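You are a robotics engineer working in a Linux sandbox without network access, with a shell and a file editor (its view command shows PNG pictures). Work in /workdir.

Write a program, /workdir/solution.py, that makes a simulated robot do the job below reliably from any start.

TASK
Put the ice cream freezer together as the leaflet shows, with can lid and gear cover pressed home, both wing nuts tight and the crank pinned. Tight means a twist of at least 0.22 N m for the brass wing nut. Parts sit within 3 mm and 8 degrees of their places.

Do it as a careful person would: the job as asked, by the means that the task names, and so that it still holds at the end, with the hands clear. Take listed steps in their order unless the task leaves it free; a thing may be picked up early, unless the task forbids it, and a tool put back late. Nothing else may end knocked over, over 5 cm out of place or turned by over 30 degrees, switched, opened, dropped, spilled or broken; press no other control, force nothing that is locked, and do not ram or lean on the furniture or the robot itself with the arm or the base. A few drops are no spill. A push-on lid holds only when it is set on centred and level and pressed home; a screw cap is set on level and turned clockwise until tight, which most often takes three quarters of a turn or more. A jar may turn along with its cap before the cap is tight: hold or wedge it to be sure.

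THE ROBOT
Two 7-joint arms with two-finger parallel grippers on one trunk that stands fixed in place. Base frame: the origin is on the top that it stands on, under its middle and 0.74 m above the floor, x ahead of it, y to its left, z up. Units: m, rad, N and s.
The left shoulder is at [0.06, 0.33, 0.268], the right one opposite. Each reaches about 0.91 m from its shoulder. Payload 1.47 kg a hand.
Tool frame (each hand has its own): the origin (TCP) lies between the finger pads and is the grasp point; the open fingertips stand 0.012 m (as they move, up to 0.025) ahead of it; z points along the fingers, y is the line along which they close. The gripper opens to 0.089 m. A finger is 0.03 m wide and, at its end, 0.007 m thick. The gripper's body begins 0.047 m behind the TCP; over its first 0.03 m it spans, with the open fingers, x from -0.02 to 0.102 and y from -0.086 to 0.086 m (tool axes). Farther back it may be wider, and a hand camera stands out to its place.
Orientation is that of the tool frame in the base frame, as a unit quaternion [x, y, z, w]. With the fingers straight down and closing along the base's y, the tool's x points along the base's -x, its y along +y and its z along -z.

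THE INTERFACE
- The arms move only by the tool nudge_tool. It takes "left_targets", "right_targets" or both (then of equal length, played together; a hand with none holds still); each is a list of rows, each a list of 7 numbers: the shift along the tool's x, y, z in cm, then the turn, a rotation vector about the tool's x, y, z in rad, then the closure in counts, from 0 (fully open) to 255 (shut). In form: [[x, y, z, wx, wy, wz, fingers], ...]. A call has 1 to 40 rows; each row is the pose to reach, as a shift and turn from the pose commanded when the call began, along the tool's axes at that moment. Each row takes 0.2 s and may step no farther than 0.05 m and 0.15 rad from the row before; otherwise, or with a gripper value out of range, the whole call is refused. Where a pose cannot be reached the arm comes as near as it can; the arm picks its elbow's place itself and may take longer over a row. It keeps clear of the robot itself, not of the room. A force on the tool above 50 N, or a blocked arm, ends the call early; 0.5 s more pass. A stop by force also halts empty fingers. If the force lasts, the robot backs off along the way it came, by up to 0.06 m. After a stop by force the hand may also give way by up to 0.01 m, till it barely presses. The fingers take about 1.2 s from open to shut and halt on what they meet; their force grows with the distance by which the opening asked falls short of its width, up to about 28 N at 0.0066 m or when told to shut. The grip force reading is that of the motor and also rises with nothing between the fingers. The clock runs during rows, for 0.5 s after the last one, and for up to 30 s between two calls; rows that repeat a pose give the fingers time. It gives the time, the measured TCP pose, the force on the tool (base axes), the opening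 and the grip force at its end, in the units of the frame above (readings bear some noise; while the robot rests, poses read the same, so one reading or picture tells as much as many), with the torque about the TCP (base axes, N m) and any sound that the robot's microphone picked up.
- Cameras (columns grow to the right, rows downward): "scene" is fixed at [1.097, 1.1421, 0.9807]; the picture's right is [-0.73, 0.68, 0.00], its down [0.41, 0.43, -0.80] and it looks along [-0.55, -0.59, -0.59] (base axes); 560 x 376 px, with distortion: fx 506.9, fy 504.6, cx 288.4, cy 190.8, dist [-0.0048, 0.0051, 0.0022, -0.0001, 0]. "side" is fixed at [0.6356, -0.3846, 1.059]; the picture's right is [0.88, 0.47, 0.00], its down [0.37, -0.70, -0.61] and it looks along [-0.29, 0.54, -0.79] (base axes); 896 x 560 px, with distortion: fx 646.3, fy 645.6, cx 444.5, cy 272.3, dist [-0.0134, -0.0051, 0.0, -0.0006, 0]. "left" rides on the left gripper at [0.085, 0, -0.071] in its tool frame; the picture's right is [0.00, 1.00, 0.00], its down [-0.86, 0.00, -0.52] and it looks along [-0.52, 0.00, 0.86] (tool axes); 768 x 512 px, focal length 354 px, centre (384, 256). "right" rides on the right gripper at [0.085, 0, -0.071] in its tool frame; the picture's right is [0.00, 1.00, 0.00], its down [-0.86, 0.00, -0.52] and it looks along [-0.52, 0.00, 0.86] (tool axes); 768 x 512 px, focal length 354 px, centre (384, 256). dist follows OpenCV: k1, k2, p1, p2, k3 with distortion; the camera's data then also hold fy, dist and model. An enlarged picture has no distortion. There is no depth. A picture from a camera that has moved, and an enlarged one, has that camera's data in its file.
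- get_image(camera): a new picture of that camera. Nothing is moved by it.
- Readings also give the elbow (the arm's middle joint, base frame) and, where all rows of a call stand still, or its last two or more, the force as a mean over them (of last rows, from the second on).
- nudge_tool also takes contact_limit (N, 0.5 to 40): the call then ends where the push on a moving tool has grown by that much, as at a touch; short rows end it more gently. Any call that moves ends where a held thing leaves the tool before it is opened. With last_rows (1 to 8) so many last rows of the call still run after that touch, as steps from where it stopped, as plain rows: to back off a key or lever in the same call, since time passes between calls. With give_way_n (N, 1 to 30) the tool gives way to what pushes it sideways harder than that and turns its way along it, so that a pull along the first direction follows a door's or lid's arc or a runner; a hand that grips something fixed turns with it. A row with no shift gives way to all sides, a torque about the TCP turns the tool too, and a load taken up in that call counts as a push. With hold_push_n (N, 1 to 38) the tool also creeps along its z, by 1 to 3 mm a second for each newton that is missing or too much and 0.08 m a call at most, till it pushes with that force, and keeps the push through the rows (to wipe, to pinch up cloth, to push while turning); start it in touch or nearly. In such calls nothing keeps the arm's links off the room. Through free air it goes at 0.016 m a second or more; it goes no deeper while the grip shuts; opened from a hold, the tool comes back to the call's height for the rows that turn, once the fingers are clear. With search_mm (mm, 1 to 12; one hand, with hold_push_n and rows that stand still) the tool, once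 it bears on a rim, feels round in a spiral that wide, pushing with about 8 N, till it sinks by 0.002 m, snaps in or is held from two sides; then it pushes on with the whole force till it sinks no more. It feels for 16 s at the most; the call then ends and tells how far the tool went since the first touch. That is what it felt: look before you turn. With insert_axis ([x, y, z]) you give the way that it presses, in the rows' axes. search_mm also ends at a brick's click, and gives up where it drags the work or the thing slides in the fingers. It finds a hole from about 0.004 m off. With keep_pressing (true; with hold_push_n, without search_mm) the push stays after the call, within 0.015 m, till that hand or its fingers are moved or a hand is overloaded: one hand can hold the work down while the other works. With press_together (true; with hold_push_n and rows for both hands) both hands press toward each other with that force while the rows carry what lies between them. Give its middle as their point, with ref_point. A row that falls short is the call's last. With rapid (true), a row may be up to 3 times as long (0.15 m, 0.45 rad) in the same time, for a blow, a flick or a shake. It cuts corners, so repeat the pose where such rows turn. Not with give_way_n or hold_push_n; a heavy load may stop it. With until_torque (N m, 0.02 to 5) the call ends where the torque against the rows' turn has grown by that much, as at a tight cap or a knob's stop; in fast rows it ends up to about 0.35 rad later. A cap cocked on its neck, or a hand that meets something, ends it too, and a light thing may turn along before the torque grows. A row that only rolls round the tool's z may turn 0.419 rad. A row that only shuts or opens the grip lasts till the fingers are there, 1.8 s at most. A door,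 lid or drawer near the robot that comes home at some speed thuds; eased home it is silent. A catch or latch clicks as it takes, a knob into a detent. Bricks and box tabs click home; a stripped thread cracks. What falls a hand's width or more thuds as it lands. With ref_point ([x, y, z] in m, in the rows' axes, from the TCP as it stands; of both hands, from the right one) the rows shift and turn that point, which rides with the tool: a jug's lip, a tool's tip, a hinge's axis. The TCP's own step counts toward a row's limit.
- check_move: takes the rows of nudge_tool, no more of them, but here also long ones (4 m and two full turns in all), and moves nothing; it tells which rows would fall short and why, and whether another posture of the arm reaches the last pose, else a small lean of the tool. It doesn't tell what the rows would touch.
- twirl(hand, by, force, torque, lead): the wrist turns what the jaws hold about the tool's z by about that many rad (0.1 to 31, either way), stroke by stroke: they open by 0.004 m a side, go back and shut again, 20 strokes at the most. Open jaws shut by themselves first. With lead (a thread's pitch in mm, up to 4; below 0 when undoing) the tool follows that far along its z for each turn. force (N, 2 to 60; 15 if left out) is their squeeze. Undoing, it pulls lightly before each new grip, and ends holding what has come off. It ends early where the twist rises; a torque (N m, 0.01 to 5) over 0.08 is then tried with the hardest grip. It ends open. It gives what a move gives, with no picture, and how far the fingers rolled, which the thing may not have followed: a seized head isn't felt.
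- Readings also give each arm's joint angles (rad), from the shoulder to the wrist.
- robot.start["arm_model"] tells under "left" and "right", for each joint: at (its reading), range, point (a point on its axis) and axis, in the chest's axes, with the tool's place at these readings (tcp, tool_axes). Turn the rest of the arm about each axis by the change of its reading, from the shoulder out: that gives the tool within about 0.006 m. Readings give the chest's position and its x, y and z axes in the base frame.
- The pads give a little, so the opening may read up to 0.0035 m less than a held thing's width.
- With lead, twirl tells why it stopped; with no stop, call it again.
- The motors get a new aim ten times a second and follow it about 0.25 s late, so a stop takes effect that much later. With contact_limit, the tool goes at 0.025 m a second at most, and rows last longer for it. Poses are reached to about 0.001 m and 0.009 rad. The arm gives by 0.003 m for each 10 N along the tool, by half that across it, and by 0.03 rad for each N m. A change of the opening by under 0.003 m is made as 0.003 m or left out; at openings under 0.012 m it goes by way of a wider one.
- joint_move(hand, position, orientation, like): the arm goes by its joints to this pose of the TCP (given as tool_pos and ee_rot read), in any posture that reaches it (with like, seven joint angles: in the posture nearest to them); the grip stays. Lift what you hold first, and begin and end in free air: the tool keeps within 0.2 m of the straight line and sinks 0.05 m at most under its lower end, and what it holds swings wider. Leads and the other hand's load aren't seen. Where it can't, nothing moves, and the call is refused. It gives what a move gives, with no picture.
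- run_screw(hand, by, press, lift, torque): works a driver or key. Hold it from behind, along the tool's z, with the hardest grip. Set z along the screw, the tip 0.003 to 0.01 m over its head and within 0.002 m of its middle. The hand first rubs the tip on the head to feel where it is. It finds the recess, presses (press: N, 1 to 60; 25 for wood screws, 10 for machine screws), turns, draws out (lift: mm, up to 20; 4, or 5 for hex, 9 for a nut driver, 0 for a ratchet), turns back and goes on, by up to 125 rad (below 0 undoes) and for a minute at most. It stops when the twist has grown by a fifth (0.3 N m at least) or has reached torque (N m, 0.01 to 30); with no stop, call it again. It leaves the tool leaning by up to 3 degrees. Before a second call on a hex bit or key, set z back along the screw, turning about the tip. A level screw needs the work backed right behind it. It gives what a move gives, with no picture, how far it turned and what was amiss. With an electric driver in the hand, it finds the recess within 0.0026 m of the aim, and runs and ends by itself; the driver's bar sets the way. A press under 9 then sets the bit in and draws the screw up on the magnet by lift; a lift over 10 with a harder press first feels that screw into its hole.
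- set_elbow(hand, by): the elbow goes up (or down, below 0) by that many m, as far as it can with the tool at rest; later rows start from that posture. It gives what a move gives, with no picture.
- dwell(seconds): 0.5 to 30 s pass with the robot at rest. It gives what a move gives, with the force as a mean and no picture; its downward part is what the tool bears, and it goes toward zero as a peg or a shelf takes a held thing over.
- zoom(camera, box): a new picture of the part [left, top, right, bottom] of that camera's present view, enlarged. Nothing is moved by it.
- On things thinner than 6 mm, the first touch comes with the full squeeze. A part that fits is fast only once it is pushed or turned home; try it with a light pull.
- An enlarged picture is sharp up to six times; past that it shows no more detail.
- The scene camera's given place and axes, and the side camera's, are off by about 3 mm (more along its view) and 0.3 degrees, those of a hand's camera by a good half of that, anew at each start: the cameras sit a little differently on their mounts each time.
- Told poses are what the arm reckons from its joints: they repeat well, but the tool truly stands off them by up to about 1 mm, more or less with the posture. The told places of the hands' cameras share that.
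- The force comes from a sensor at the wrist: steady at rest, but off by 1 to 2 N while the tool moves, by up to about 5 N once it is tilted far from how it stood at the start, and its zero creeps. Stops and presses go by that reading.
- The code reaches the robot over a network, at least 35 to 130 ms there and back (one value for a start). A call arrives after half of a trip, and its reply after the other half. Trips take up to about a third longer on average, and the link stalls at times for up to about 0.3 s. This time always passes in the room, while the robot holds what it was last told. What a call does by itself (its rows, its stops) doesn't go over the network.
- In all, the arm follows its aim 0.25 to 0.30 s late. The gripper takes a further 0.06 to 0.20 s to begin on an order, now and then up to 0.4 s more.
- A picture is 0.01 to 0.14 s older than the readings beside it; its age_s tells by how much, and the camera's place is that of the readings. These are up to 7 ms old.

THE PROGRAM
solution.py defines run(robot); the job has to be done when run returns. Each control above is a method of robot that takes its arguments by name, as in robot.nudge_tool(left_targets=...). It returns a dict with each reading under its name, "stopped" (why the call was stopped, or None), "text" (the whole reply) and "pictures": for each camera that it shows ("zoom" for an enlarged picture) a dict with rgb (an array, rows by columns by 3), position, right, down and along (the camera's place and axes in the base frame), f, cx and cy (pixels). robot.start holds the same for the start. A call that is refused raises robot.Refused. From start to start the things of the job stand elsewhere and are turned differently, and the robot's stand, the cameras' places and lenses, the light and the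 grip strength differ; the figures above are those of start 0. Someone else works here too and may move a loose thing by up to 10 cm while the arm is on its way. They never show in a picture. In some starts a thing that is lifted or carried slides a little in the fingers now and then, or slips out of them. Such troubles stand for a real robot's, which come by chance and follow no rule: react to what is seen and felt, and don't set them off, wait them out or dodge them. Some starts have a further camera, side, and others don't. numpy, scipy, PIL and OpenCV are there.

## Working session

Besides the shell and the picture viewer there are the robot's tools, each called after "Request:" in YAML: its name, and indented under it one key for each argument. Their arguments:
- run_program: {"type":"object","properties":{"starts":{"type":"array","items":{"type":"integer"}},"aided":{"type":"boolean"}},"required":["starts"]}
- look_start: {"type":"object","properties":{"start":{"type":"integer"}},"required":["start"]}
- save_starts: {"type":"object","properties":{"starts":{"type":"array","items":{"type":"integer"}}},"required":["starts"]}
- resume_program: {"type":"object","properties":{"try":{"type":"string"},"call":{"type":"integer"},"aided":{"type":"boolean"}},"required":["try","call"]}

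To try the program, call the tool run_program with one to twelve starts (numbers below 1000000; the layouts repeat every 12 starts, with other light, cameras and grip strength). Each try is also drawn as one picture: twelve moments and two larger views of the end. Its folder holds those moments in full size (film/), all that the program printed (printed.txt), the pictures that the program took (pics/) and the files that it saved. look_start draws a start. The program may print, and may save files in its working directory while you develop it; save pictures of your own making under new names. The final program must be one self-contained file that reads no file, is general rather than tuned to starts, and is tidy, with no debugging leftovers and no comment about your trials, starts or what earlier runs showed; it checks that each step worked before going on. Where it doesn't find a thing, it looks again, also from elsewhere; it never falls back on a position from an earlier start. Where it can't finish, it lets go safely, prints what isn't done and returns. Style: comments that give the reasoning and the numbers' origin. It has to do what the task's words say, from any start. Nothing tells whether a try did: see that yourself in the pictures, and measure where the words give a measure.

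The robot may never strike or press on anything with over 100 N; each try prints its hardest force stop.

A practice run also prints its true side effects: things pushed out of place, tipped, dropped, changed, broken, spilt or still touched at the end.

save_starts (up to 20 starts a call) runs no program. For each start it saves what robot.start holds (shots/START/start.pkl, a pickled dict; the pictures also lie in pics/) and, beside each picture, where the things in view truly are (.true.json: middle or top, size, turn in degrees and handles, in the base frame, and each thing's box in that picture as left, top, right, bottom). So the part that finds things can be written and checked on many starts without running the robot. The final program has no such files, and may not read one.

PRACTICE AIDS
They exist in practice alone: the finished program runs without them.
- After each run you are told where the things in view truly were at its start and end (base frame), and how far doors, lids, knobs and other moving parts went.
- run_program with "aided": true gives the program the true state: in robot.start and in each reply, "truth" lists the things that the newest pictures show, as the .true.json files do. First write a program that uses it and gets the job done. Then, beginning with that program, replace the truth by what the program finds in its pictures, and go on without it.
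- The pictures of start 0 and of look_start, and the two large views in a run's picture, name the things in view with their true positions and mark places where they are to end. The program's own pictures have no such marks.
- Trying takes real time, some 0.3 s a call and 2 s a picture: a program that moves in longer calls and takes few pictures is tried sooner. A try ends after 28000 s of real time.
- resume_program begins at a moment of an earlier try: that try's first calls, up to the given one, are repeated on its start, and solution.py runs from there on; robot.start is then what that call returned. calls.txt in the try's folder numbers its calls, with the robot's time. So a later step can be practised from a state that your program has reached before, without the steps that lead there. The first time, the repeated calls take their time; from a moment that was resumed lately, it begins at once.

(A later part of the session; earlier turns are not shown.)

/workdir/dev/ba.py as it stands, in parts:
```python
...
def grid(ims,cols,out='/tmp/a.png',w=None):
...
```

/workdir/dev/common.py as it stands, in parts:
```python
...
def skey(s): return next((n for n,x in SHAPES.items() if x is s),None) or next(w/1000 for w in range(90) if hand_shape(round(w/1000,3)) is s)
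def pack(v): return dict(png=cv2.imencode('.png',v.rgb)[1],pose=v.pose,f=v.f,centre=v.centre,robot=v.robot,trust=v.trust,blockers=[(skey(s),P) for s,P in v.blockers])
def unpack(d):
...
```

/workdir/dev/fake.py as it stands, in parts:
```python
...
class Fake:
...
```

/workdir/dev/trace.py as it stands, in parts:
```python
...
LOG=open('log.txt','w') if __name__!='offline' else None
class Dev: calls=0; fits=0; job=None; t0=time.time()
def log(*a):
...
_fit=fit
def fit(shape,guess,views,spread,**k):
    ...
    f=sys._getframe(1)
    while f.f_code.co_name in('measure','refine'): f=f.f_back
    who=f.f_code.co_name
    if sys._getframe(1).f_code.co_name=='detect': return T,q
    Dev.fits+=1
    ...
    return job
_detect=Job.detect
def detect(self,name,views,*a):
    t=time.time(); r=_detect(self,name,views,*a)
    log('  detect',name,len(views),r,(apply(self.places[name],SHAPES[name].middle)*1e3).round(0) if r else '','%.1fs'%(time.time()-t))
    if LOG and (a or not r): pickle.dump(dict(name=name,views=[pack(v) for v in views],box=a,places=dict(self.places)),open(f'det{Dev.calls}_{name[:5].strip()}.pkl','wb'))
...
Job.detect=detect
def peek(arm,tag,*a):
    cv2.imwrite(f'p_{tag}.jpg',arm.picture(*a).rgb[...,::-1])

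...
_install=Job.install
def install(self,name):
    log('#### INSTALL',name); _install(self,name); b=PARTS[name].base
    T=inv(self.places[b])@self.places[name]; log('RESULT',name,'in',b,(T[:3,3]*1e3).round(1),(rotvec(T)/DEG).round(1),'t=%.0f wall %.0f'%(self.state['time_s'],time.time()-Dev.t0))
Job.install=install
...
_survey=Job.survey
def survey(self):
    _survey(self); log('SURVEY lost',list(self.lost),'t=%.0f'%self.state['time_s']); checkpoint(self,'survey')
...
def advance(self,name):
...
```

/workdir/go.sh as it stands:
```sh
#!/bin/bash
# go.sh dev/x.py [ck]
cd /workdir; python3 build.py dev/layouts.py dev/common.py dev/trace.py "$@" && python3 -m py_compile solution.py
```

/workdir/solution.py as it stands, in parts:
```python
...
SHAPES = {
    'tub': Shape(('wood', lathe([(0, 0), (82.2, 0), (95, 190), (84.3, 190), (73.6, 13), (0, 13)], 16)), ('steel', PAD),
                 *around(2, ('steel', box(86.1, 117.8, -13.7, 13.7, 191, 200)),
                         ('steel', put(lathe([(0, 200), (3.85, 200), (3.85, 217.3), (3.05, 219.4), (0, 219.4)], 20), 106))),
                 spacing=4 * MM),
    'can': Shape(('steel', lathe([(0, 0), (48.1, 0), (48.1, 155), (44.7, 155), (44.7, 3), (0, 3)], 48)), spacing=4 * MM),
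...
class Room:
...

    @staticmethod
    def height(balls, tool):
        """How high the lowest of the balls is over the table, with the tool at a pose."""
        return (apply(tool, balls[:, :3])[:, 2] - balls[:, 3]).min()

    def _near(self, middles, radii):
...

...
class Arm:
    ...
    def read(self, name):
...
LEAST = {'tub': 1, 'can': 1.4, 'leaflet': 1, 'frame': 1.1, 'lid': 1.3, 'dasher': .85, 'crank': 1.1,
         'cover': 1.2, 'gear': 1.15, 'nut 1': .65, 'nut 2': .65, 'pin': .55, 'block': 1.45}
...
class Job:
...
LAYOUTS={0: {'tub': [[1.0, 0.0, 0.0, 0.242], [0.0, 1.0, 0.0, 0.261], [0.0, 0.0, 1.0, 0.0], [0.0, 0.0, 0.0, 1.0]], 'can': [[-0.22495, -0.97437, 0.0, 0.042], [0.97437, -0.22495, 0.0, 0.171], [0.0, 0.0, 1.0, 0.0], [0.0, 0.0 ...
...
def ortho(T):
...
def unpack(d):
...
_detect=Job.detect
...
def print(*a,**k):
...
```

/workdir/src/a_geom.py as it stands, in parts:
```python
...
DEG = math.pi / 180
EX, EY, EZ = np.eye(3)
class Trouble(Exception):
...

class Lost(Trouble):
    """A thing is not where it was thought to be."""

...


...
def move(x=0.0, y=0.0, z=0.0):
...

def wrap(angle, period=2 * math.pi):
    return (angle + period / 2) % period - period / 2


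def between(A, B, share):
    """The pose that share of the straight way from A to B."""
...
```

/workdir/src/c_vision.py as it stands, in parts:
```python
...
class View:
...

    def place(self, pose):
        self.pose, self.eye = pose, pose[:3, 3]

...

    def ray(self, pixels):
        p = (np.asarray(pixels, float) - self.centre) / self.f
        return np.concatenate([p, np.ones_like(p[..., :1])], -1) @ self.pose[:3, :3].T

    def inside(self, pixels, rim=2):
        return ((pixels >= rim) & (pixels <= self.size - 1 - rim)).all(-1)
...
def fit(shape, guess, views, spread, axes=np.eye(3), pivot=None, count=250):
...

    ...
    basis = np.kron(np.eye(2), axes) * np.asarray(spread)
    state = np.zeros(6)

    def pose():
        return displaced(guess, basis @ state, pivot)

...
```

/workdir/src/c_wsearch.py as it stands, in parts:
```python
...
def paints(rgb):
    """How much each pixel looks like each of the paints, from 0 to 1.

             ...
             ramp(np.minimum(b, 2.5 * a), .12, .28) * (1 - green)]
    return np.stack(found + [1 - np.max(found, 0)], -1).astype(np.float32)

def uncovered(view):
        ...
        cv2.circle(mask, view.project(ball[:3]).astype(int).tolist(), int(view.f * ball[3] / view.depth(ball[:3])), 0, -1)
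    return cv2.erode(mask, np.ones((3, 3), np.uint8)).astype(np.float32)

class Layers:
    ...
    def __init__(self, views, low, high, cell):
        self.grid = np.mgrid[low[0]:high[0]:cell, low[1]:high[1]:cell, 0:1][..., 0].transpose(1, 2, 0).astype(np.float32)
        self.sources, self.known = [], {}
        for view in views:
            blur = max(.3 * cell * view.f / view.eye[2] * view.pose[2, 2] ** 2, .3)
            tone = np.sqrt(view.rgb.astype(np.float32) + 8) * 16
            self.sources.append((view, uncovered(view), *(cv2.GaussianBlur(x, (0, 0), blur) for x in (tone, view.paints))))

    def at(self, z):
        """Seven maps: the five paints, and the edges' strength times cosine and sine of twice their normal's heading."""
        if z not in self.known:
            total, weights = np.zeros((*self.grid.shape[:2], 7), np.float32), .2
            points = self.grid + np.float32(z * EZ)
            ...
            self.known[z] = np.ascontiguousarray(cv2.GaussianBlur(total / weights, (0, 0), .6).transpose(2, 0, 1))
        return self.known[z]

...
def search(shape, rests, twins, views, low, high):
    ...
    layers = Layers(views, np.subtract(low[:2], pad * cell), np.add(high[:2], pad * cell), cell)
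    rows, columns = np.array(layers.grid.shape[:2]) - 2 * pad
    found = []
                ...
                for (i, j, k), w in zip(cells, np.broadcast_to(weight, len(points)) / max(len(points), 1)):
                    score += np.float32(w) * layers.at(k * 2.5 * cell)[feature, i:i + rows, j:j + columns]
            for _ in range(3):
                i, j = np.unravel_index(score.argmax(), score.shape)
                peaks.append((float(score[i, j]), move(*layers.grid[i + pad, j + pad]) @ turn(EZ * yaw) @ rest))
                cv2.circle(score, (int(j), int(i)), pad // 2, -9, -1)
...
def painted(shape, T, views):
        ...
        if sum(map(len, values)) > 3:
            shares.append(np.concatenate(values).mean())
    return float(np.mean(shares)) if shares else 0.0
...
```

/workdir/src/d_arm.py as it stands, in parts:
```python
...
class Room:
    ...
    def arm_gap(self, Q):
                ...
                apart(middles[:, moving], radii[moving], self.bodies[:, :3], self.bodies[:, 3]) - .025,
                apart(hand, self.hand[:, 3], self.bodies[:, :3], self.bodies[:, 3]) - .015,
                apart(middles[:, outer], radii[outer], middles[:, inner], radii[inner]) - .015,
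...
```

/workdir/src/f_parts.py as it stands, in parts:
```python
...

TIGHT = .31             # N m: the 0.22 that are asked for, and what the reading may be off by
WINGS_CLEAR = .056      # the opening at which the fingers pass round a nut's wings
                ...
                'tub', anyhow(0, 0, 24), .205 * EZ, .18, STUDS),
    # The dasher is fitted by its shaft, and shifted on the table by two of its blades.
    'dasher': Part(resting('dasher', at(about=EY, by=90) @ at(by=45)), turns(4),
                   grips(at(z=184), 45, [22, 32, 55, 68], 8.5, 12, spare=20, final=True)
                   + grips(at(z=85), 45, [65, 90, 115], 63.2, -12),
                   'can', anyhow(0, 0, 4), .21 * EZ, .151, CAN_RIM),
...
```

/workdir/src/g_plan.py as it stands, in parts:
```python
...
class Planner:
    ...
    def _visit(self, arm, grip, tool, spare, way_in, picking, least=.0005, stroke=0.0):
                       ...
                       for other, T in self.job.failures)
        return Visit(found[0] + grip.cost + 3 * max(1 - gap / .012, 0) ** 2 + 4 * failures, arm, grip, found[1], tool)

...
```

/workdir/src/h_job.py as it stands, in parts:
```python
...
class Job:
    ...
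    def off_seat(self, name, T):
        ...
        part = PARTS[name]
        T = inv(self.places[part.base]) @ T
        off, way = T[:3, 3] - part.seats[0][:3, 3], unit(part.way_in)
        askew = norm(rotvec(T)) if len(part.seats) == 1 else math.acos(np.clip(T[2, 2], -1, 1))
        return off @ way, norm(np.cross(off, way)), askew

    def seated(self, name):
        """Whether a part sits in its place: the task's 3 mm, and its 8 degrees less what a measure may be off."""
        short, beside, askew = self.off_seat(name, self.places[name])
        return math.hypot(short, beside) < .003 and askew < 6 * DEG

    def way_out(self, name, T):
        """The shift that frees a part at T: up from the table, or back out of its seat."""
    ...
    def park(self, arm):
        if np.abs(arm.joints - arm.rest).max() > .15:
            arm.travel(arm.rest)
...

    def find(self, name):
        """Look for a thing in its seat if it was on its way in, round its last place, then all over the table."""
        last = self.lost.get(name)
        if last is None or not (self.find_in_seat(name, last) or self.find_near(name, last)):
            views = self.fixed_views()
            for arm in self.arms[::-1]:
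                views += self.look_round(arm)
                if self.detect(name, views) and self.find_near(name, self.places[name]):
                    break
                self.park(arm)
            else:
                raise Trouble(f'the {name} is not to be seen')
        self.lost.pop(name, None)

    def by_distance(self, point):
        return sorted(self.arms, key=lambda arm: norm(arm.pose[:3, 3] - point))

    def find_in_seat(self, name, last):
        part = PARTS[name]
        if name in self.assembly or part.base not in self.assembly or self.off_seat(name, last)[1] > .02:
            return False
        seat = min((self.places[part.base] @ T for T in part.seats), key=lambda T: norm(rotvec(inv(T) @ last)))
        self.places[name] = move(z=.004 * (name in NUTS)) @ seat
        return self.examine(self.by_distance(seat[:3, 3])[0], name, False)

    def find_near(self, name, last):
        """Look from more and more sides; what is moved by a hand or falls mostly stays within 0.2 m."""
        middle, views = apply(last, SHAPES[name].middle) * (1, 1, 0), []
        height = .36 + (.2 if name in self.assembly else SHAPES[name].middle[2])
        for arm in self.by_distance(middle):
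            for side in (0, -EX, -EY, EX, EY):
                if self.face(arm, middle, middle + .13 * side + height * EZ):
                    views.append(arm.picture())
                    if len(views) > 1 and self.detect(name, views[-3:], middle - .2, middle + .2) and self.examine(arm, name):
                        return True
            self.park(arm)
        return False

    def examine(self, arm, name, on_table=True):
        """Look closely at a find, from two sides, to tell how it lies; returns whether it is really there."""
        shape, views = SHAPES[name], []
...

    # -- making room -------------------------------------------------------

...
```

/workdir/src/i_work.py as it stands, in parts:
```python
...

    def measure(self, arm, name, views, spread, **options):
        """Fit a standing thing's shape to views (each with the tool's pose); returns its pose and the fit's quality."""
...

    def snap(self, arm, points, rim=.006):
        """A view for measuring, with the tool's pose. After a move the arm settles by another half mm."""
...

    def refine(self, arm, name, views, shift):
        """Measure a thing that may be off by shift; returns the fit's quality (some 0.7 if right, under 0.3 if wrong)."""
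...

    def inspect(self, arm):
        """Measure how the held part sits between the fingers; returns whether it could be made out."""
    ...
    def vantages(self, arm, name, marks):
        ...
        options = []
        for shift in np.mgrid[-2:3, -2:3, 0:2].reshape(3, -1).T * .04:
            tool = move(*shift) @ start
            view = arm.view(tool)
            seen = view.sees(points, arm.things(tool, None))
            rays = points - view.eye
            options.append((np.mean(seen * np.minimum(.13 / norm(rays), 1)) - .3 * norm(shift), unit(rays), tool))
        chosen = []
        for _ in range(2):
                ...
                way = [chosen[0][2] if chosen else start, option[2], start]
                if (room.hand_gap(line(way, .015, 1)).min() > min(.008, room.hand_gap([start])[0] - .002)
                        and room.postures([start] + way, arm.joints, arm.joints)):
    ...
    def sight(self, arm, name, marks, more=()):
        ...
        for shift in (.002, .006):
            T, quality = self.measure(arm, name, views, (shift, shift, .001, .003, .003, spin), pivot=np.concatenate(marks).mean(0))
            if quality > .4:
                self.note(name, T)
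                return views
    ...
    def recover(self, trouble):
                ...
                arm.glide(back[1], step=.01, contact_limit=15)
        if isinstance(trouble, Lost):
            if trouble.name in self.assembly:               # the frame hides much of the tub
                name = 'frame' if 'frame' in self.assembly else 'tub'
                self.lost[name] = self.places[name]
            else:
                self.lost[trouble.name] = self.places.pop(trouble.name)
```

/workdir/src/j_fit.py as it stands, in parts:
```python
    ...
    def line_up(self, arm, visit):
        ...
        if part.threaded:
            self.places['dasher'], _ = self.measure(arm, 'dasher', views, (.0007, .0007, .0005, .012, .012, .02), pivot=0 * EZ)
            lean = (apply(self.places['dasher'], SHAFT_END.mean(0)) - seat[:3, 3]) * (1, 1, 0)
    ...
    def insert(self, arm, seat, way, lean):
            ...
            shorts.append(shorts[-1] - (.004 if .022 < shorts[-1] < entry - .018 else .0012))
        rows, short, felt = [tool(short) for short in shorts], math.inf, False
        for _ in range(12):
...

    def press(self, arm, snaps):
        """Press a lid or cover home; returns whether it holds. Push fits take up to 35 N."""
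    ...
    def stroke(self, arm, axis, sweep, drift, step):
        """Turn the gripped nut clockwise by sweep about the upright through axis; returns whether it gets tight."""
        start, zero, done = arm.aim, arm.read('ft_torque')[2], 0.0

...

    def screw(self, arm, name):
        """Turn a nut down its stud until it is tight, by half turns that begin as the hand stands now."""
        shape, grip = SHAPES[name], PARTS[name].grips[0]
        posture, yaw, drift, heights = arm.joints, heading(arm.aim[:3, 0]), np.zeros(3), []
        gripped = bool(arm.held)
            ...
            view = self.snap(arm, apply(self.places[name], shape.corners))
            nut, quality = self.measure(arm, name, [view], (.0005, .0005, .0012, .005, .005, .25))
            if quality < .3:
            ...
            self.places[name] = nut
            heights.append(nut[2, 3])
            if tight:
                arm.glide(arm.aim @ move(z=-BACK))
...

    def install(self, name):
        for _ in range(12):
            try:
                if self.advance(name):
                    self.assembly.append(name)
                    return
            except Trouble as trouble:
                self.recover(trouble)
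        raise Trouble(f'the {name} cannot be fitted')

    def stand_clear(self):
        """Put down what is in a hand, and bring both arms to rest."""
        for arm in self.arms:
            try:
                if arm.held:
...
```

```bash
cd /workdir; cp -r src /tmp/src_030; python3 - <<'E'
import re
def sub(f,a,b,n=1):
    s=open(f).read(); assert s.count(a)>=1,(f,a); open(f,'w').write(s.replace(a,b) if n==0 else s.replace(a,b,n))
f='src/c_vision.py'
sub(f,'''    def place(self, pose):''','''    def cut(self, points, rim):
        """The part of the view that shows the points and a rim round them, which is quicker to work on."""
        pixels, extra = self.project(points), self.f * rim / max(self.depth(points).min(), .02) + 16
        low = np.clip(pixels.min(0) - extra, 0, self.size - 1).astype(int)
        high = np.clip(pixels.max(0) + extra, low + 1, self.size).astype(int)
        view = copy.copy(self)
        view.rgb, view._known = self.rgb[low[1]:high[1], low[0]:high[0]], {}
        view.centre, view.size = self.centre - low, high - low
        return view

    def place(self, pose):''')
sub(f,'''    def ray(self, pixels):
        p = (np.asarray(pixels, float) - self.centre) / self.f
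        return np.concatenate([p, np.ones_like(p[..., :1])], -1) @ self.pose[:3, :3].T

''','')
sub(f,'''    state = np.zeros(6)
''','''    state = np.zeros(6)
    corners = apply(guess, shape.ends.reshape(-1, 3))
    views = [view.cut(corners, 3 * (max(spread[:3]) + shape.radius * max(spread[3:]))) for view in views]
''')
f='src/c_wsearch.py'
sub(f,'from 0 to 1.','from 0 to 255.')
sub(f,"return np.stack(found + [1 - np.max(found, 0)], -1).astype(np.float32)","return (255 * np.stack(found + [1 - np.max(found, 0)], -1)).astype(np.uint8)")
sub(f,"return cv2.erode(mask, np.ones((3, 3), np.uint8)).astype(np.float32)","return cv2.erode(mask, None)")
sub(f,"tone = np.sqrt(view.rgb.astype(np.float32) + 8) * 16","tone = (np.sqrt(view.rgb + np.float32(8)) * 15.7).astype(np.uint8)")
s=open(f).read()
a=s.index("            total, weights = np.zeros((*self.grid.shape[:2], 7)"); b=s.index("        return self.known[z]")
s=s[:a]+'''            total = np.zeros((*self.grid.shape[:2], 7), np.float32)
            weights = np.full_like(total[..., :1], .2)
            for view, mask, tone, paint in self.sources:
                lens = np.array([(view.f, 0, view.centre[0]), (0, view.f, view.centre[1]), (0, 0, 1)])
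                warp = lens @ inv(view.pose)[:3] @ (self.cells + np.outer(np.eye(4)[2], EZ) * z)
                weight = cv2.erode(self._warped(mask, warp, total.shape[1::-1], cv2.INTER_NEAREST), None)
                weight *= warp[2, 0] * np.arange(total.shape[1]) + warp[2, 1] * np.arange(len(total))[:, None] > -warp[2, 2]
                j, i, width, height = cv2.boundingRect(weight)
                if min(width, height) > 2:
                    warp, part = warp @ ((1, 0, j), (0, 1, i), (0, 0, 1)), np.s_[i:i + height, j:j + width]
                    flat = self._warped(tone, warp, (width, height))
                    dx, dy = (cv2.Sobel(flat, cv2.CV_32F, *order, scale=1 / 4) for order in ((0, 1), (1, 0)))
                    xx, xy, yy = (np.einsum('ijk,ijk->ij', p, q) for p, q in ((dx, dx), (dx, dy), (dy, dy)))
                    edges = np.stack([xx - yy, 2 * xy], -1) / (xx + yy + 20 ** 2)[..., None]
                    total[part] += weight[part][..., None] * np.dstack([self._warped(paint, warp, (width, height)) / np.float32(255), edges])
                    weights[part] += weight[part][..., None]
            self.known[z] = np.ascontiguousarray(cv2.GaussianBlur(total / weights, (0, 0), .6).transpose(2, 0, 1))
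'''+s[b:]
s=s.replace('''        self.grid = np.mgrid[low[0]:high[0]:cell, low[1]:high[1]:cell, 0:1][..., 0].transpose(1, 2, 0).astype(np.float32)
''','''        self.size = np.ceil((high - low) / cell).astype(int)
        self.cells = np.array([(0, cell, low[0]), (cell, 0, low[1]), (0, 0, 0), (0, 0, 1)])     # from column and row to a point
''').replace("np.zeros((*self.grid.shape[:2], 7), np.float32)","np.zeros((*self.size, 7), np.float32)")
s=s.replace('''    def at(self, z):''','''    @staticmethod
    def _warped(image, warp, size, how=cv2.INTER_LINEAR):
        return cv2.warpPerspective(image, warp, size, flags=how | cv2.WARP_INVERSE_MAP)

    def at(self, z):''')
s=s.replace("rows, columns = np.array(layers.grid.shape[:2]) - 2 * pad","rows, columns = layers.size - 2 * pad")
s=s.replace("score += np.float32(w) * layers.at(k * 2.5 * cell)[feature, i:i + rows, j:j + columns]","cv2.scaleAdd(layers.at(k * 2.5 * cell)[feature, i:i + rows, j:j + columns], float(w), score, score)")
s=s.replace("move(*layers.grid[i + pad, j + pad])","move(*layers.cells[:3] @ (j + pad, i + pad, 1))")
s=s.replace("shares.append(np.concatenate(values).mean())","shares.append(np.concatenate(values).mean() / 255)")
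open(f,'w').write(s)
sub('src/a_geom.py','''def wrap(angle, period=2 * math.pi):
    return (angle + period / 2) % period - period / 2


''','')
E
./go.sh; cat > dev/det.py <<'E'
import sys,os,resource
os.chdir('/tmp'); __name__='offline'
exec(open('/workdir/solution.py').read()); exec(open('/workdir/dev/fake.py').read())
def load(run):
    a,b=(pickle.load(open(f'{run}/survey{k}.pkl','rb')) for k in(1,2))
    return [unpack(v) for v in a['views']],[unpack(v) for v in b['views']],a['places'],b['places']
def err(name,T,U):
    P=SHAPES[name].cloud()[0][::7]
    return cKDTree(apply(U,SHAPES[name].cloud()[0])).query(apply(T,P))[0].mean()*1e3
if sys.argv[0].endswith('det.py'):
  for n in map(int,sys.argv[1:]):
    v1,v2,p1,p2=load(f'/workdir/runs/010_start{n}'); views=v2
    for v in views:
        if v.size[0]!=768: v.trust=.2
    job=Job(Fake(n%12)); out=f'{n} views {len(v1)} {len(v2)} mem0 {resource.getrusage(0).ru_maxrss>>10}:'
    for name in LEAST:
        t=time.process_time(); r=_detect(job,name,views)
        L={k:ortho(T) for k,T in LAYOUTS[n%12].items()}
        e=min([err(name,job.places[name],L[k]) for k in L if k[:3]==name[:3]] or [-1]) if r else None
        out+=f' {name} '+('%.0fmm'%e if r else 'NO')+' %.1fs'%(time.process_time()-t)
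    print(out,'mem',resource.getrusage(0).ru_maxrss>>10,flush=True)
E
python3 dev/det.py 12 & python3 dev/det.py 18; wait
```

```text
18 views 13 1 mem0 111: tub NO 0.4s can NO 0.5s leaflet NO 0.1s frame 1mm 0.6s lid NO 0.3s dasher NO 0.6s crank 2mm 2.0s cover 1mm 0.6s gear NO 0.5s nut 1 NO 1.2s nut 2 NO 1.2s pin 5mm 0.4s block 285mm 0.1s mem 186
12 views 13 2 mem0 112: tub NO 0.4s can NO 0.5s leaflet 609mm 0.3s frame 1mm 0.6s lid NO 0.3s dasher NO 0.8s crank 2mm 2.1s cover 1mm 0.7s gear 1mm 0.6s nut 1 1mm 1.2s nut 2 NO 1.1s pin 1mm 0.5s block 1mm 0.2s mem 193
```

```bash
cd /workdir; python3 - <<'E'
s=open('dev/det.py').read()
s=s[:s.index("if sys.argv[0]")]+'''if sys.argv[0].endswith('det.py'):
  for n in map(int,sys.argv[1:]):
    v1,v2,p1,p2=load(f'/workdir/runs/010_start{n}')
    for v in v1:
        if v.size[0]!=768: v.trust=.2
    job=Job(Fake(n%12)); out=f'{n} views {len(v1)} {len(v2)}:'; L={k:ortho(T) for k,T in LAYOUTS[n%12].items()}; t=time.process_time()
    def report():
        o=''
        for name in LEAST:
            if name not in job.places: o+=f' {name} NO'; continue
            e=min([err(name,job.places[name],L[k]) for k in L if k[:3]==name[:3]] or [-1])
            if e>3.5 and name!='tub' or e>3.5 and len(views)==len(v1): o+=f' {name} %.0fmm'%e
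        return o+' %.0fs'%(time.process_time()-t)
    views=v1
    for name in LEAST: _detect(job,name,views)
    out+=report()
    views=[v.among([(SHAPES['tub'],job.places['tub'])]) for v in v1]+v2; job.places={'tub':p2['tub']}
    for name in list(LEAST)[1:]: _detect(job,name,views)
    print(out,'|',report(),'mem',resource.getrusage(0).ru_maxrss>>10,flush=True)
'''
open('dev/det.py','w').write(s)
E
python3 dev/det.py 12 13 14 15 16 17 & python3 dev/det.py 18 19 20 21 22 23; wait
```

```text
18 views 13 1: nut 2 NO 19s |  nut 2 NO 37s mem 261
12 views 13 2: leaflet 18mm 20s |  leaflet 17mm 39s mem 269
19 views 13 2: leaflet 4mm 18s |  37s mem 272
13 views 13 2: block 46mm 18s |  block 44mm 38s mem 272
20 views 13 2: 19s |  39s mem 279
14 views 13 2: 19s |  39s mem 283
21 views 13 2: block 15mm 17s |  block 15mm 35s mem 282
15 views 13 2: leaflet 9mm 17s |  36s mem 284
22 views 13 2: 18s |  leaflet 4mm 39s mem 282
16 views 13 2: 18s |  37s mem 288
23 views 13 2: leaflet 5mm gear 6mm 20s |  41s mem 282
17 views 13 2: 20s |  41s mem 288
```

```bash
cd /workdir; cat > /tmp/t.py <<'E'
exec(open('/workdir/dev/det.py').read())
v1,v2,p1,p2=load('/workdir/runs/010_start18'); L={k:ortho(T) for k,T in LAYOUTS[6].items()}
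print({k:(apply(T,SHAPES[k].middle)[:2]*1e3).round() for k,T in L.items()})
ims=[]
for nm in NUTS:
  c=apply(L[nm],SHAPES[nm].middle)
  for i,v in enumerate(v1+v2):
    if v.among([(SHAPES['tub'],L['tub'])]).sees(c[None])[0]:
        u=v.project(c).astype(int); print(nm,i,u,'px/mm %.2f'%(v.f/v.depth(c)*1e-3)); im=cv2.getRectSubPix(v.rgb,(100,100),tuple(map(float,u))); ims.append(cv2.resize(im[...,::-1],(200,200)))
  print(nm,[(round(s,2),(apply(T,SHAPES[nm].middle)[:2]*1e3).round()) for s,T in search(SHAPES[nm],PARTS[nm].rests,PARTS[nm].twins,[v.among([(SHAPES['tub'],L['tub'])]) for v in v1+v2],c-.05,c+.05)][::3])
cv2.imwrite('/tmp/m.jpg',np.hstack(ims))
E
python3 /tmp/t.py
```

```text
{'tub': array([389.,  40.]), 'can': array([134., 143.]), 'dasher': array([ 282., -201.]), 'frame': array([485., 259.]), 'gear': array([701., 127.]), 'crank': array([590., 240.]), 'pin': array([672., 308.]), 'lid': array([133., -72.]), 'nut 1': array([ 483., -105.]), 'nut 2': array([ 422., -185.]), 'cover': array([629., 382.]), 'block': array([672., 206.]), 'leaflet': array([322., 540.])}
nut 1 0 [371 357] px/mm 0.70
nut 1 2 [371  50] px/mm 0.70
nut 1 7 [187 295] px/mm 1.24
nut 1 9 [617  59] px/mm 1.04
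nut 1 10 [452 327] px/mm 0.67
nut 1 12 [449 455] px/mm 0.66
nut 1 [(0.67, array([481., -85.])), (0.97, array([ 483., -102.])), (1.03, array([ 483., -102.])), (0.93, array([ 483., -102.]))]
nut 2 0 [341 311] px/mm 0.67
nut 2 2 [341   3] px/mm 0.67
nut 2 10 [386 336] px/mm 0.67
nut 2 [(0.67, array([ 411., -173.])), (0.75, array([ 420., -182.])), (0.77, array([ 417., -182.])), (0.88, array([ 420., -179.]))]
```

View /tmp/m.jpg

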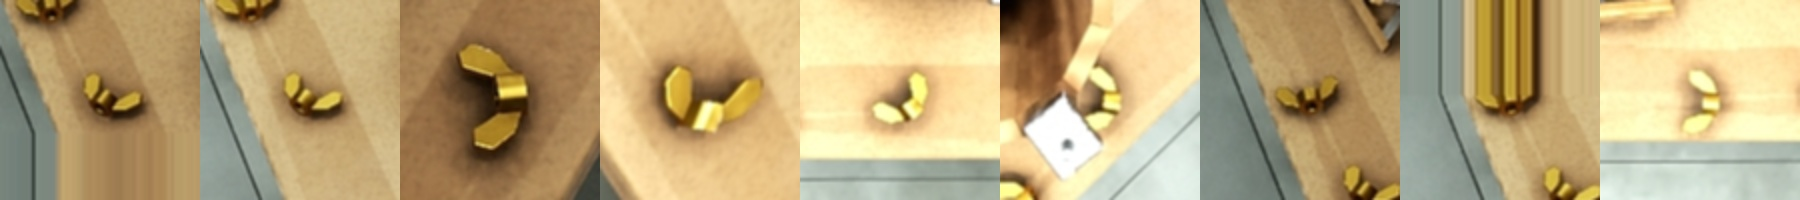

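```bash
cd /workdir; cat > /tmp/t.py <<'E'
exec(open('/workdir/dev/det.py').read())
v1,v2,p1,p2=load('/workdir/runs/010_start18'); L={k:ortho(T) for k,T in LAYOUTS[6].items()}
for v in v1:
    if v.size[0]!=768: v.trust=.2
nm='nut 2'; shape=SHAPES[nm]; views=[v.among([(SHAPES[k],L[k]) for k in L if k!=nm]) for v in v1+v2]
for s,T in search(shape,PARTS[nm].rests,PARTS[nm].twins,views,(-.2,-.6),(.9,.9)):
    some=clearest(shape,T,views,3); U,q=_fit(shape,T,some,(.004,.004,.001,.01,.01,.08),count=120)
    print(round(s,2),(apply(T,shape.middle)[:2]*1e3).round(),[views.index(v) for v in some],q,[round(painted(shape,U,[v]),2) for v in views if v.sees(apply(U,shape.middle)[None])[0]], round(err(nm,U,L[nm]),1))
v=views[10]; u=v.project(apply(L[nm],np.array([[.016,0,.016],[-.016,0,.016],[0,0,.005],[0,0,.04]]))).astype(int); print(v.rgb[u[:,1],u[:,0]], v.paints[u[:,1],u[:,0]])
E
python3 /tmp/t.py
```

```text
0.68 [ 410. -172.] [12, 10, 7] [0.226 0.315 0.223] [0.81, 0.62, 0.61, 0.14, 0.37] 4.3
0.67 [ 410. -172.] [10, 12] [0.333 0.345] [0.69, 0.6, 0.59, 0.0, 0.3] 6.0
0.63 [-32. 475.] [12] [0.585] [0.0] 777.6
0.74 [ 422. -183.] [10, 12] [0.714 0.722] [0.71, 0.61, 0.2] 0.9
0.63 [ 413. -177.] [12, 10] [0.375 0.13 ] [0.5, 0.53, 0.52, 0.11, 0.35] 3.8
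0.59 [  72. -264.] [11, 10] [0.246 0.23 ] [0.0, 0.0, 0.0] 339.0
0.75 [ 416. -180.] [10, 12] [0.306 0.238] [0.7, 0.77, 0.74, 0.1] 3.2
0.61 [ 410. -177.] [10, 12] [0.231 0.472] [0.41, 0.58, 0.57, 0.09, 0.31] 4.5
0.61 [ 422. -180.] [10, 12] [0.333 0.395] [0.78, 0.72, 0.37, 0.41, 0.17, 0.4] 3.6
0.89 [ 419. -180.] [10, 12] [0.266 0.308] [0.8, 0.71, 0.85, 0.84, 0.08, 0.27] 2.9
0.62 [ 424. -183.] [10, 12] [0.206 0.265] [0.52, 0.53, 0.2] 3.5
0.6 [ 416. -177.] [10, 12] [0.269 0.311] [0.83, 0.81, 0.61, 0.57, 0.19, 0.3] 3.5
[[255 255 161]
 [255 255 205]
 [250 222 103]
 [255 252 193]] [[ 71   0   0   0 183]
 [  0   0   0  63 191]
 [  0   0 255   0   0]
 [  0   0   0   0 255]]
```

```bash
cd /workdir; cat > /tmp/ed.py <<'E'
def sub(f,a,b,n=1):
    f='/workdir/src/'+f if '/' not in f else f
    s=open(f).read(); assert s.count(a)>=1,(f,a); open(f,'w').write(s.replace(a,b) if n==0 else s.replace(a,b,n))
def span(f,a,b,new):
    f='/workdir/src/'+f if '/' not in f else f
    s=open(f).read(); i=s.index(a); j=s.index(b,i) if b else len(s); open(f,'w').write(s[:i]+new+s[j:])
E
python3 - <<'E'
exec(open('/tmp/ed.py').read())
span('h_job.py','    def detect(self','    def survey(self','''    def candidates(self, name, views, low=(-.2, -.6), high=(.9, .9), level=0.0, doubt=1.0):
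        """Where the views show a thing that rests at the height level, the likeliest pose first.

        With a doubt under 1, finds pass that only a closer look can settle.
        """
        shape, part = SHAPES[name], PARTS[name]
        own = (self.assembly if name in self.assembly else [name]) + [arm.held for arm in self.arms]
        things = [(SHAPES[other], T) for other, T in self.places.items() if other not in own]
        taken = [apply(T, other.middle) for other, T in things if other.radius < .07] + [9 * EZ]
        rests = [move(z=self.places[name][2, 3])] if name in self.assembly[1:] else [move(z=level) @ T for T in part.rests]
        views = [view.among(things) for view in views]
        shift, rated = max(shape.radius / 22, .004), []
        # What has fallen onto the tub lies on rims and brackets of several heights.
        spread = (shift, shift, .007, .12, .12, .08) if level else (shift, shift, .001, .01, .01, .08)
        for score, T in search(shape, rests, part.twins, views, low, high):
            if score > doubt * LEAST[name] and norm(apply(T, shape.middle) - taken).min() > .02:
                some = clearest(shape, T, views, 3)
                T, quality = fit(shape, T, some, spread, count=120)
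                paint = max(painted(shape, T, some), painted(shape, T, views))      # glare may bleach the nearest
                if some and quality.mean() > .25 and (paint > .45 * doubt or name == 'block'):
                    rated.append((score / 2 + quality.mean() + paint, T))
        poses = [T for _, T in sorted(rated, key=lambda pair: -pair[0])]
        if name == 'tub':                   # only its pad tells its two ways round apart
            poses = [max((T @ twin for twin in turns(2)), key=lambda T: painted(Shape(('steel', PAD)), T, views)) for T in poses]
        return poses

    def detect(self, name, views, *area, **options):
        """Search the views for a thing and note its place; returns whether it was found."""
        for T in self.candidates(name, views, *area, **options):
            self.note(name, T)
            return True
        return False

''')
span('h_job.py','    def find(self','    # -- making room','''    def find(self, name):
        """Look for a thing in its seat if it was over that, round its last place, then all over the table."""
        last = self.lost.get(name)
        near = last is not None and (self.find_in_seat(name, last) or self.find_near(name, last))
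        if not near and not self.find_anywhere(name):
            raise Gone(f'the {name} is not to be seen')
        self.lost.pop(name, None)

    def by_distance(self, point):
        return sorted(self.arms, key=lambda arm: norm(arm.pose[:3, 3] - point))

    def over_tub(self, T):
        """Whether something at T is where it may touch the tub's top or fall onto it."""
        return T[2, 3] > .02 and norm(T[:2, 3] - self.places['tub'][:2, 3]) < .2

    def find_in_seat(self, name, last):
        part = PARTS[name]
        if name in self.assembly:
            return self.examine(name, [last])
        if part.base not in self.assembly or not self.over_tub(last):
            return False
        seats = part.seats[:max(len(part.seats) // len(part.twins), 1)]
        return self.examine(name, [self.places[part.base] @ move(*unit(part.way_in) * short) @ T
                                   for T in seats for short in (0, min(part.entry, .008))])

    def find_near(self, name, last):
        """Look from more and more sides; what is moved by a hand or falls mostly stays within 0.2 m."""
        middle, views = apply(last, SHAPES[name].middle) * (1, 1, 0), []
        levels = [0, RIM] if name not in self.assembly and self.over_tub(last) else [0]
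        height = .36 + (RIM if name in self.assembly else SHAPES[name].middle[2] + levels[-1] / 2)
        for arm in self.by_distance(middle):
            self.park(arm.other)
            for side in (0, -EX, -EY, EX, EY):
                if self.face(arm, middle, middle + .13 * side + height * EZ):
                    views.append(arm.picture())
                    for level in levels if len(views) > 1 else ():
                        found = self.candidates(name, views[-3:], middle - .2, middle + .2, level)
                        if found and self.examine(name, found[:1]):
                            return True
        return False

    def find_anywhere(self, name):
        views = self.fixed_views()
        for arm in self.arms:
            self.park(arm.other)
            views += self.look_round(arm)
        tried = []
        for T in self.candidates(name, views, doubt=.7):
            if len(tried) < 4 and all(norm(T[:3, 3] - U[:3, 3]) > SHAPES[name].radius for U in tried):
                if self.examine(name, [T]):
                    return True
                tried.append(T)
        return False

    def close_views(self, name, T):
        """An arm and its two close views of a thing at T, from different sides."""
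        shape = SHAPES[name]
        middle = apply(T, shape.middle)
        open_side = heading(middle - self.places.get('tub', T)[:3, 3])
        for arm in self.by_distance(middle):
            self.park(arm.other)
            views = []
            for side in (30, -30, 90, -90, 150, -150):
                eye = middle + (.17 + 1.2 * shape.radius) * unit(.45 * turn(EZ * (open_side + side * DEG))[:3, 0] + EZ)
                if len(views) < 2 and self.face(arm, middle, eye):
                    views.append(self.snap(arm, apply(T, shape.corners), .025))
            if views:
                break
        return arm, views

    def examine(self, name, guesses):
        """Look closely whether a thing lies as one of the guesses has it, and note how; returns whether it does."""
        arm, views = self.close_views(name, guesses[0])
        if views and name not in self.assembly and abs(lowest(name, guesses[0])) < .003:
            middle = apply(guesses[0], SHAPES[name].middle)
            guesses = guesses + self.candidates(name, [view for view, _ in views], middle - .025, middle + .025)[:1]
        T, quality = max((self.refine(arm, name, T, views, .003) for T in guesses), key=lambda found: found[1])
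        if quality > .4:
            self.note(name, T)
        return quality > .4

''')
sub('h_job.py','''        T = inv(self.places[part.base]) @ T
        off, way = T[:3, 3] - part.seats[0][:3, 3], unit(part.way_in)
''','''        T, middle = inv(self.places[part.base]) @ T, SHAPES[name].middle
        off, way = apply(T, middle) - apply(part.seats[0], middle), unit(part.way_in)
''')
span('h_job.py','    def seated(self','    def way_out','''    def seated(self, name):
        """Whether a part sits in its place. Fully in, it has a mm of play; the rest is for the measure's errors."""
        short, beside, askew = self.off_seat(name, self.places[name])
        return abs(short) < .0025 and beside < .0035 and askew < 6 * DEG

''')
sub('h_job.py','''        if np.abs(arm.joints - arm.rest).max() > .15:''','''        if arm.rest is not None and np.abs(arm.joints - arm.rest).max() > .15:''') if 0 else None
sub('a_geom.py','''class Lost(Trouble):''','''class Gone(Trouble):
    """A thing is nowhere to be seen."""


class Lost(Trouble):''')
sub('f_parts.py','''TIGHT = .31 ''','''RIM = .19               # the height of the tub's rim
TIGHT = .31 ''')
sub('f_parts.py','''                   grips(at(z=184), 45, [22, 32, 55, 68], 8.5, 12, spare=20, final=True)
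''','''                   [grips(at(z=184), 45, [lean], 8.5, 12, spare=20, final=True, cost=(lean / 45) ** 2)[0] for lean in (22, 32, 48, 66)]
''')
sub('f_parts.py','''    # The dasher is fitted by its shaft, and shifted''','''    # The dasher is fitted by its shaft, with its blades in the camera's view, and shifted''')
sub('g_plan.py','+ 4 * failures','+ 10 * failures')
sub('d_arm.py','self.bodies[:, 3]) - .015,','self.bodies[:, 3]) - .028,')
span('i_work.py','    def measure(self','    def snap(self','''    def measure(self, arm, name, guess, views, spread, **options):
        """Fit a standing thing's shape to views (each with the tool's pose); returns its pose and the fit's quality."""
        T, quality = fit(SHAPES[name], guess, [view.among(arm.things(tool, name)) for view, tool in views], spread, **options)
        return T, quality.max(initial=0)

''')
span('i_work.py','    def refine(self','    def inspect(self','''    def refine(self, arm, name, guess, views, shift):
        """Measure a thing that may be off by shift; returns its pose and the quality (some 0.7 if right, 0.3 if wrong)."""
        if abs(lowest(name, guess)) < .003:
            guess = resting(name, guess)[0]
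        spin = 1e-4 if PARTS[name].twins is ROUND and guess[2, 2] > .9 else .06
        T, quality = self.measure(arm, name, guess, views, (shift, shift, .0007, .01, .01, spin))
        if quality < .6 and name not in self.assembly:      # it may have rocked over, or lean on something
            tilted, better = self.measure(arm, name, guess, views, (shift, shift, .003, .17, .17, 2 * spin))
            if better > quality + .12:
                return tilted, better
        return T, quality

    def locate(self, arm, name, shift=.003):
        """Measure a standing thing from where the hand is."""
        view = self.snap(arm, apply(self.places[name], SHAPES[name].corners), .003 + 3 * shift)
        T, quality = self.refine(arm, name, self.places[name], [view], shift)
        if quality < .33:
            raise Lost(name)
        self.note(name, T)

''')
sub('i_work.py','''        for shift in np.mgrid[-2:3, -2:3, 0:2].reshape(3, -1).T * .04:
            tool = move(*shift) @ start
            view = arm.view(tool)
            seen = view.sees(points, arm.things(tool, None))
            rays = points - view.eye
            options.append((np.mean(seen * np.minimum(.13 / norm(rays), 1)) - .3 * norm(shift), unit(rays), tool))
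''','''        for tilt in (0, -.5, .5):           # a hand that leans far has to be righted for the look
            if tilt and max(option[0] for option in options) > .15:
                break
            for shift in np.mgrid[-2:3, -2:3, 0:2].reshape(3, -1).T * .04:
                tool = move(*shift) @ start @ turn(EY * tilt)
                view = arm.view(tool)
                seen = view.sees(points, arm.things(tool, None))
                rays = points - view.eye
                options.append((np.mean(seen * np.minimum(.13 / norm(rays), 1)) - .3 * norm(shift), unit(rays), tool))
''')
sub('i_work.py','line(way, .015, 1)','line(way, .015, .1)')
sub('i_work.py','''            T, quality = self.measure(arm, name, views, (shift, shift, .001, .003, .003, spin), pivot=np.concatenate(marks).mean(0))
            if quality > .4:
''','''            T, quality = self.measure(arm, name, self.places[name], views, (shift, shift, .001, .003, .003, spin),
                                      pivot=np.concatenate(marks).mean(0))
            if quality > .4 or not views:   # out of this hand's view, it is taken as it was last seen
''')
span('i_work.py','        if isinstance(trouble, Lost):',None,'''        if isinstance(trouble, Lost):
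            if trouble.name not in self.assembly:
                self.lost[trouble.name] = self.places.pop(trouble.name)
            if trouble.name in self.assembly or self.over_tub(self.lost[trouble.name]):
                top = 'frame' if 'frame' in self.assembly else 'tub'        # the frame hides much of the tub
                self.lost = {top: self.places[top], **self.lost}
''')
sub('j_fit.py',"""self.measure(arm, 'dasher', views, (.0007, .0007, .0005, .012, .012, .02), pivot=0 * EZ)""","""self.measure(arm, 'dasher', self.places['dasher'], views,
                                                    (.0007, .0007, .0005, .012, .012, .02), pivot=0 * EZ)""")
sub('j_fit.py',"self.measure(arm, name, [view], (.0005","self.measure(arm, name, self.places[name], [view], (.0005")
span('j_fit.py','        rows, short, felt = ','    def press(self','''        def left():
            return way @ ((arm.pose @ arm.hold)[:3, 3] - seat[:3, 3])

        rows, felt = [tool(short) for short in shorts], False
        for _ in range(12):
            before = left()
            arm.play(rows, contact_limit=5)
            stuck = left() > before - .0003
            if stuck and not felt and left() > part.slack:      # it may be further in than it seems
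                self.inspect(arm)
            if left() < part.slack or (stuck and felt):
                break
            if stuck:                       # it stands on a rim, so the hand feels round for the hole
                felt = True
                arm.play([arm.aim] * 3, hold_push_n=7, search_mm=3, insert_axis=(-way @ arm.aim[:3, :3]).tolist())
            # A chamfer has pushed the hand aside; going on from there follows it.
            rows = line([arm.aim, move(*-way * (left() + .004)) @ arm.aim], .0012, 1)
        return left()

''')
sub('j_fit.py','''        def left():''','''
        def left():''')
span('j_fit.py','        start, zero, done = ','    def screw(self','''        start, zero, done, easing = arm.aim, arm.read('ft_torque')[2], 0.0, 0

        def turned(T, angle):
            return displaced(T, np.r_[0, 0, 0, -angle * EZ], axis)

        # Rows may turn 0.419 rad if they only roll round the tool's z, and else 0.15 rad.
        step = step if start[2, 2] < -.9999 else min(step, .13)
        while done < sweep - .05:
            before = arm.aim
            if easing:
                # On its seat the twist grows by some 1.2 N m a rad. Small steps keep the tub from turning along.
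                twist = arm.play([turned(before, .035)] * 3)[f'{arm.side}_ft_torque'][2] - zero
                if twist > TIGHT:
                    return True
                easing -= twist < .1
            else:
                angles = np.linspace(done, sweep, int((sweep - done) / step) + 2)[1:]
                rows = [move(*drift * (math.cos(done) - math.cos(a)) / 2) @ turned(before, a - done) for a in angles]
                if not arm.play(rows, hold_push_n=3, until_torque=.1)['stopped']:
                    return False
                easing = 8
            done += max((heading(before[:3, 0]) - heading(arm.aim[:3, 0]) + 1) % (2 * math.pi) - 1, .02)
        return False

''')
sub('j_fit.py',"posture, yaw, drift, heights = arm.joints, heading(arm.aim[:3, 0]), np.zeros(3), []","posture, yaw, drift = arm.joints, heading(arm.aim[:3, 0]), np.zeros(3)")
sub('j_fit.py',"            heights.append(nut[2, 3])\n","")
span('j_fit.py','    def install(self','    def stand_clear','''    def install(self, name):
        patience = 12
        while patience > 0:
            patience -= 1
            try:
                if self.advance(name):
                    self.assembly.append(name)
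                    return
            except Trouble as trouble:
                patience -= 5 * isinstance(trouble, Gone)       # a third search of the table would show no more
                self.recover(trouble)
        raise Trouble(f'the {name} cannot be fitted')

''')
span('/workdir/dev/trace.py','_detect=Job.detect','def peek','''_candidates=Job.candidates
def candidates(self,name,views,*a,**k):
    t=time.process_time(); r=_candidates(self,name,views,*a,**k)
    log('  detect',name,len(views),k or '',a[2:] or '',[(apply(T,SHAPES[name].middle)*1e3).round(0) for T in r[:2]],'%.1fs'%(time.process_time()-t))
    if LOG and (a or k): pickle.dump(dict(name=name,views=[pack(v) for v in views],box=a,k=k,places=dict(self.places)),open(f'det{Dev.calls}_{name[:5].strip()}.pkl','wb'))
    return r
Job.candidates=candidates
def _detect(job,name,views):
    for T in _candidates(job,name,views): job.note(name,T); return True
''')
sub('/workdir/dev/trace.py',"co_name=='detect'","co_name=='candidates'")
sub('/workdir/dev/trace.py',"in('measure','refine')","in('measure','refine','<genexpr>')")
sub('/workdir/dev/trace.py',"'t=%.0f wall %.0f'%(self.state['time_s'],time.time()-Dev.t0)","'t=%.0f wall %.0f cpu %.0f mem %d'%(self.state['time_s'],time.time()-Dev.t0,time.process_time(),__import__('resource').getrusage(0).ru_maxrss>>10)")
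sub('/workdir/dev/trace.py',"time.time()-t)","time.process_time()-t)",0)
sub('/workdir/dev/trace.py',"t=time.time();","t=time.process_time();",0)
sub('/workdir/dev/common.py',"cv2.imencode('.png',v.rgb)[1]","cv2.imencode('.jpg',v.rgb,[cv2.IMWRITE_JPEG_QUALITY,97,cv2.IMWRITE_JPEG_SAMPLING_FACTOR,cv2.IMWRITE_JPEG_SAMPLING_FACTOR_444])[1]")
E
grep -n "self.refine\|self.measure\|self.examine\|self.detect" src/*.py | cut -c1-150; python3 build.py; python3 dev/lint.py; ./go.sh; python3 dev/det.py 18
```

```text
src/h_job.py:192:            self.detect(name, views)
src/h_job.py:204:            self.detect(name, views)
src/h_job.py:229:            return self.examine(name, [last])
src/h_job.py:233:        return self.examine(name, [self.places[part.base] @ move(*unit(part.way_in) * short) @ T
src/h_job.py:248:                        if found and self.examine(name, found[:1]):
src/h_job.py:260:                if self.examine(name, [T]):
src/h_job.py:287:        T, quality = max((self.refine(arm, name, T, views, .003) for T in guesses), key=lambda found: found[1])
src/i_work.py:20:        T, quality = self.measure(arm, name, guess, views, (shift, shift, .0007, .01, .01, spin))
src/i_work.py:22:            tilted, better = self.measure(arm, name, guess, views, (shift, shift, .003, .17, .17, 2 * spin))
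src/i_work.py:30:        T, quality = self.refine(arm, name, self.places[name], [view], shift)
src/i_work.py:93:            T, quality = self.measure(arm, name, self.places[name], views, (shift, shift, .001, .003, .003, spin),
src/j_fit.py:16:            self.places['dasher'], _ = self.measure(arm, 'dasher', self.places['dasher'], views,
src/j_fit.py:127:            nut, quality = self.measure(arm, name, self.places[name], [view], (.0005, .0005, .0012, .005, .005, .25))
undefined {}
unknown attrs {'arm': 1868, 'posture': 2081}
unused names ['_']
unused attrs []
long lines [236, 507, 535, 599, 1226, 1239, 1244, 1245, 1357, 1584, 1770, 1853, 2083] lines 2174
18 views 13 1: 18s |  36s mem 260
```

```bash
cd /workdir; rm -rf runs/030_start2[4-7]/pics runs/030_start32/pics
```

```text
(no output)
```

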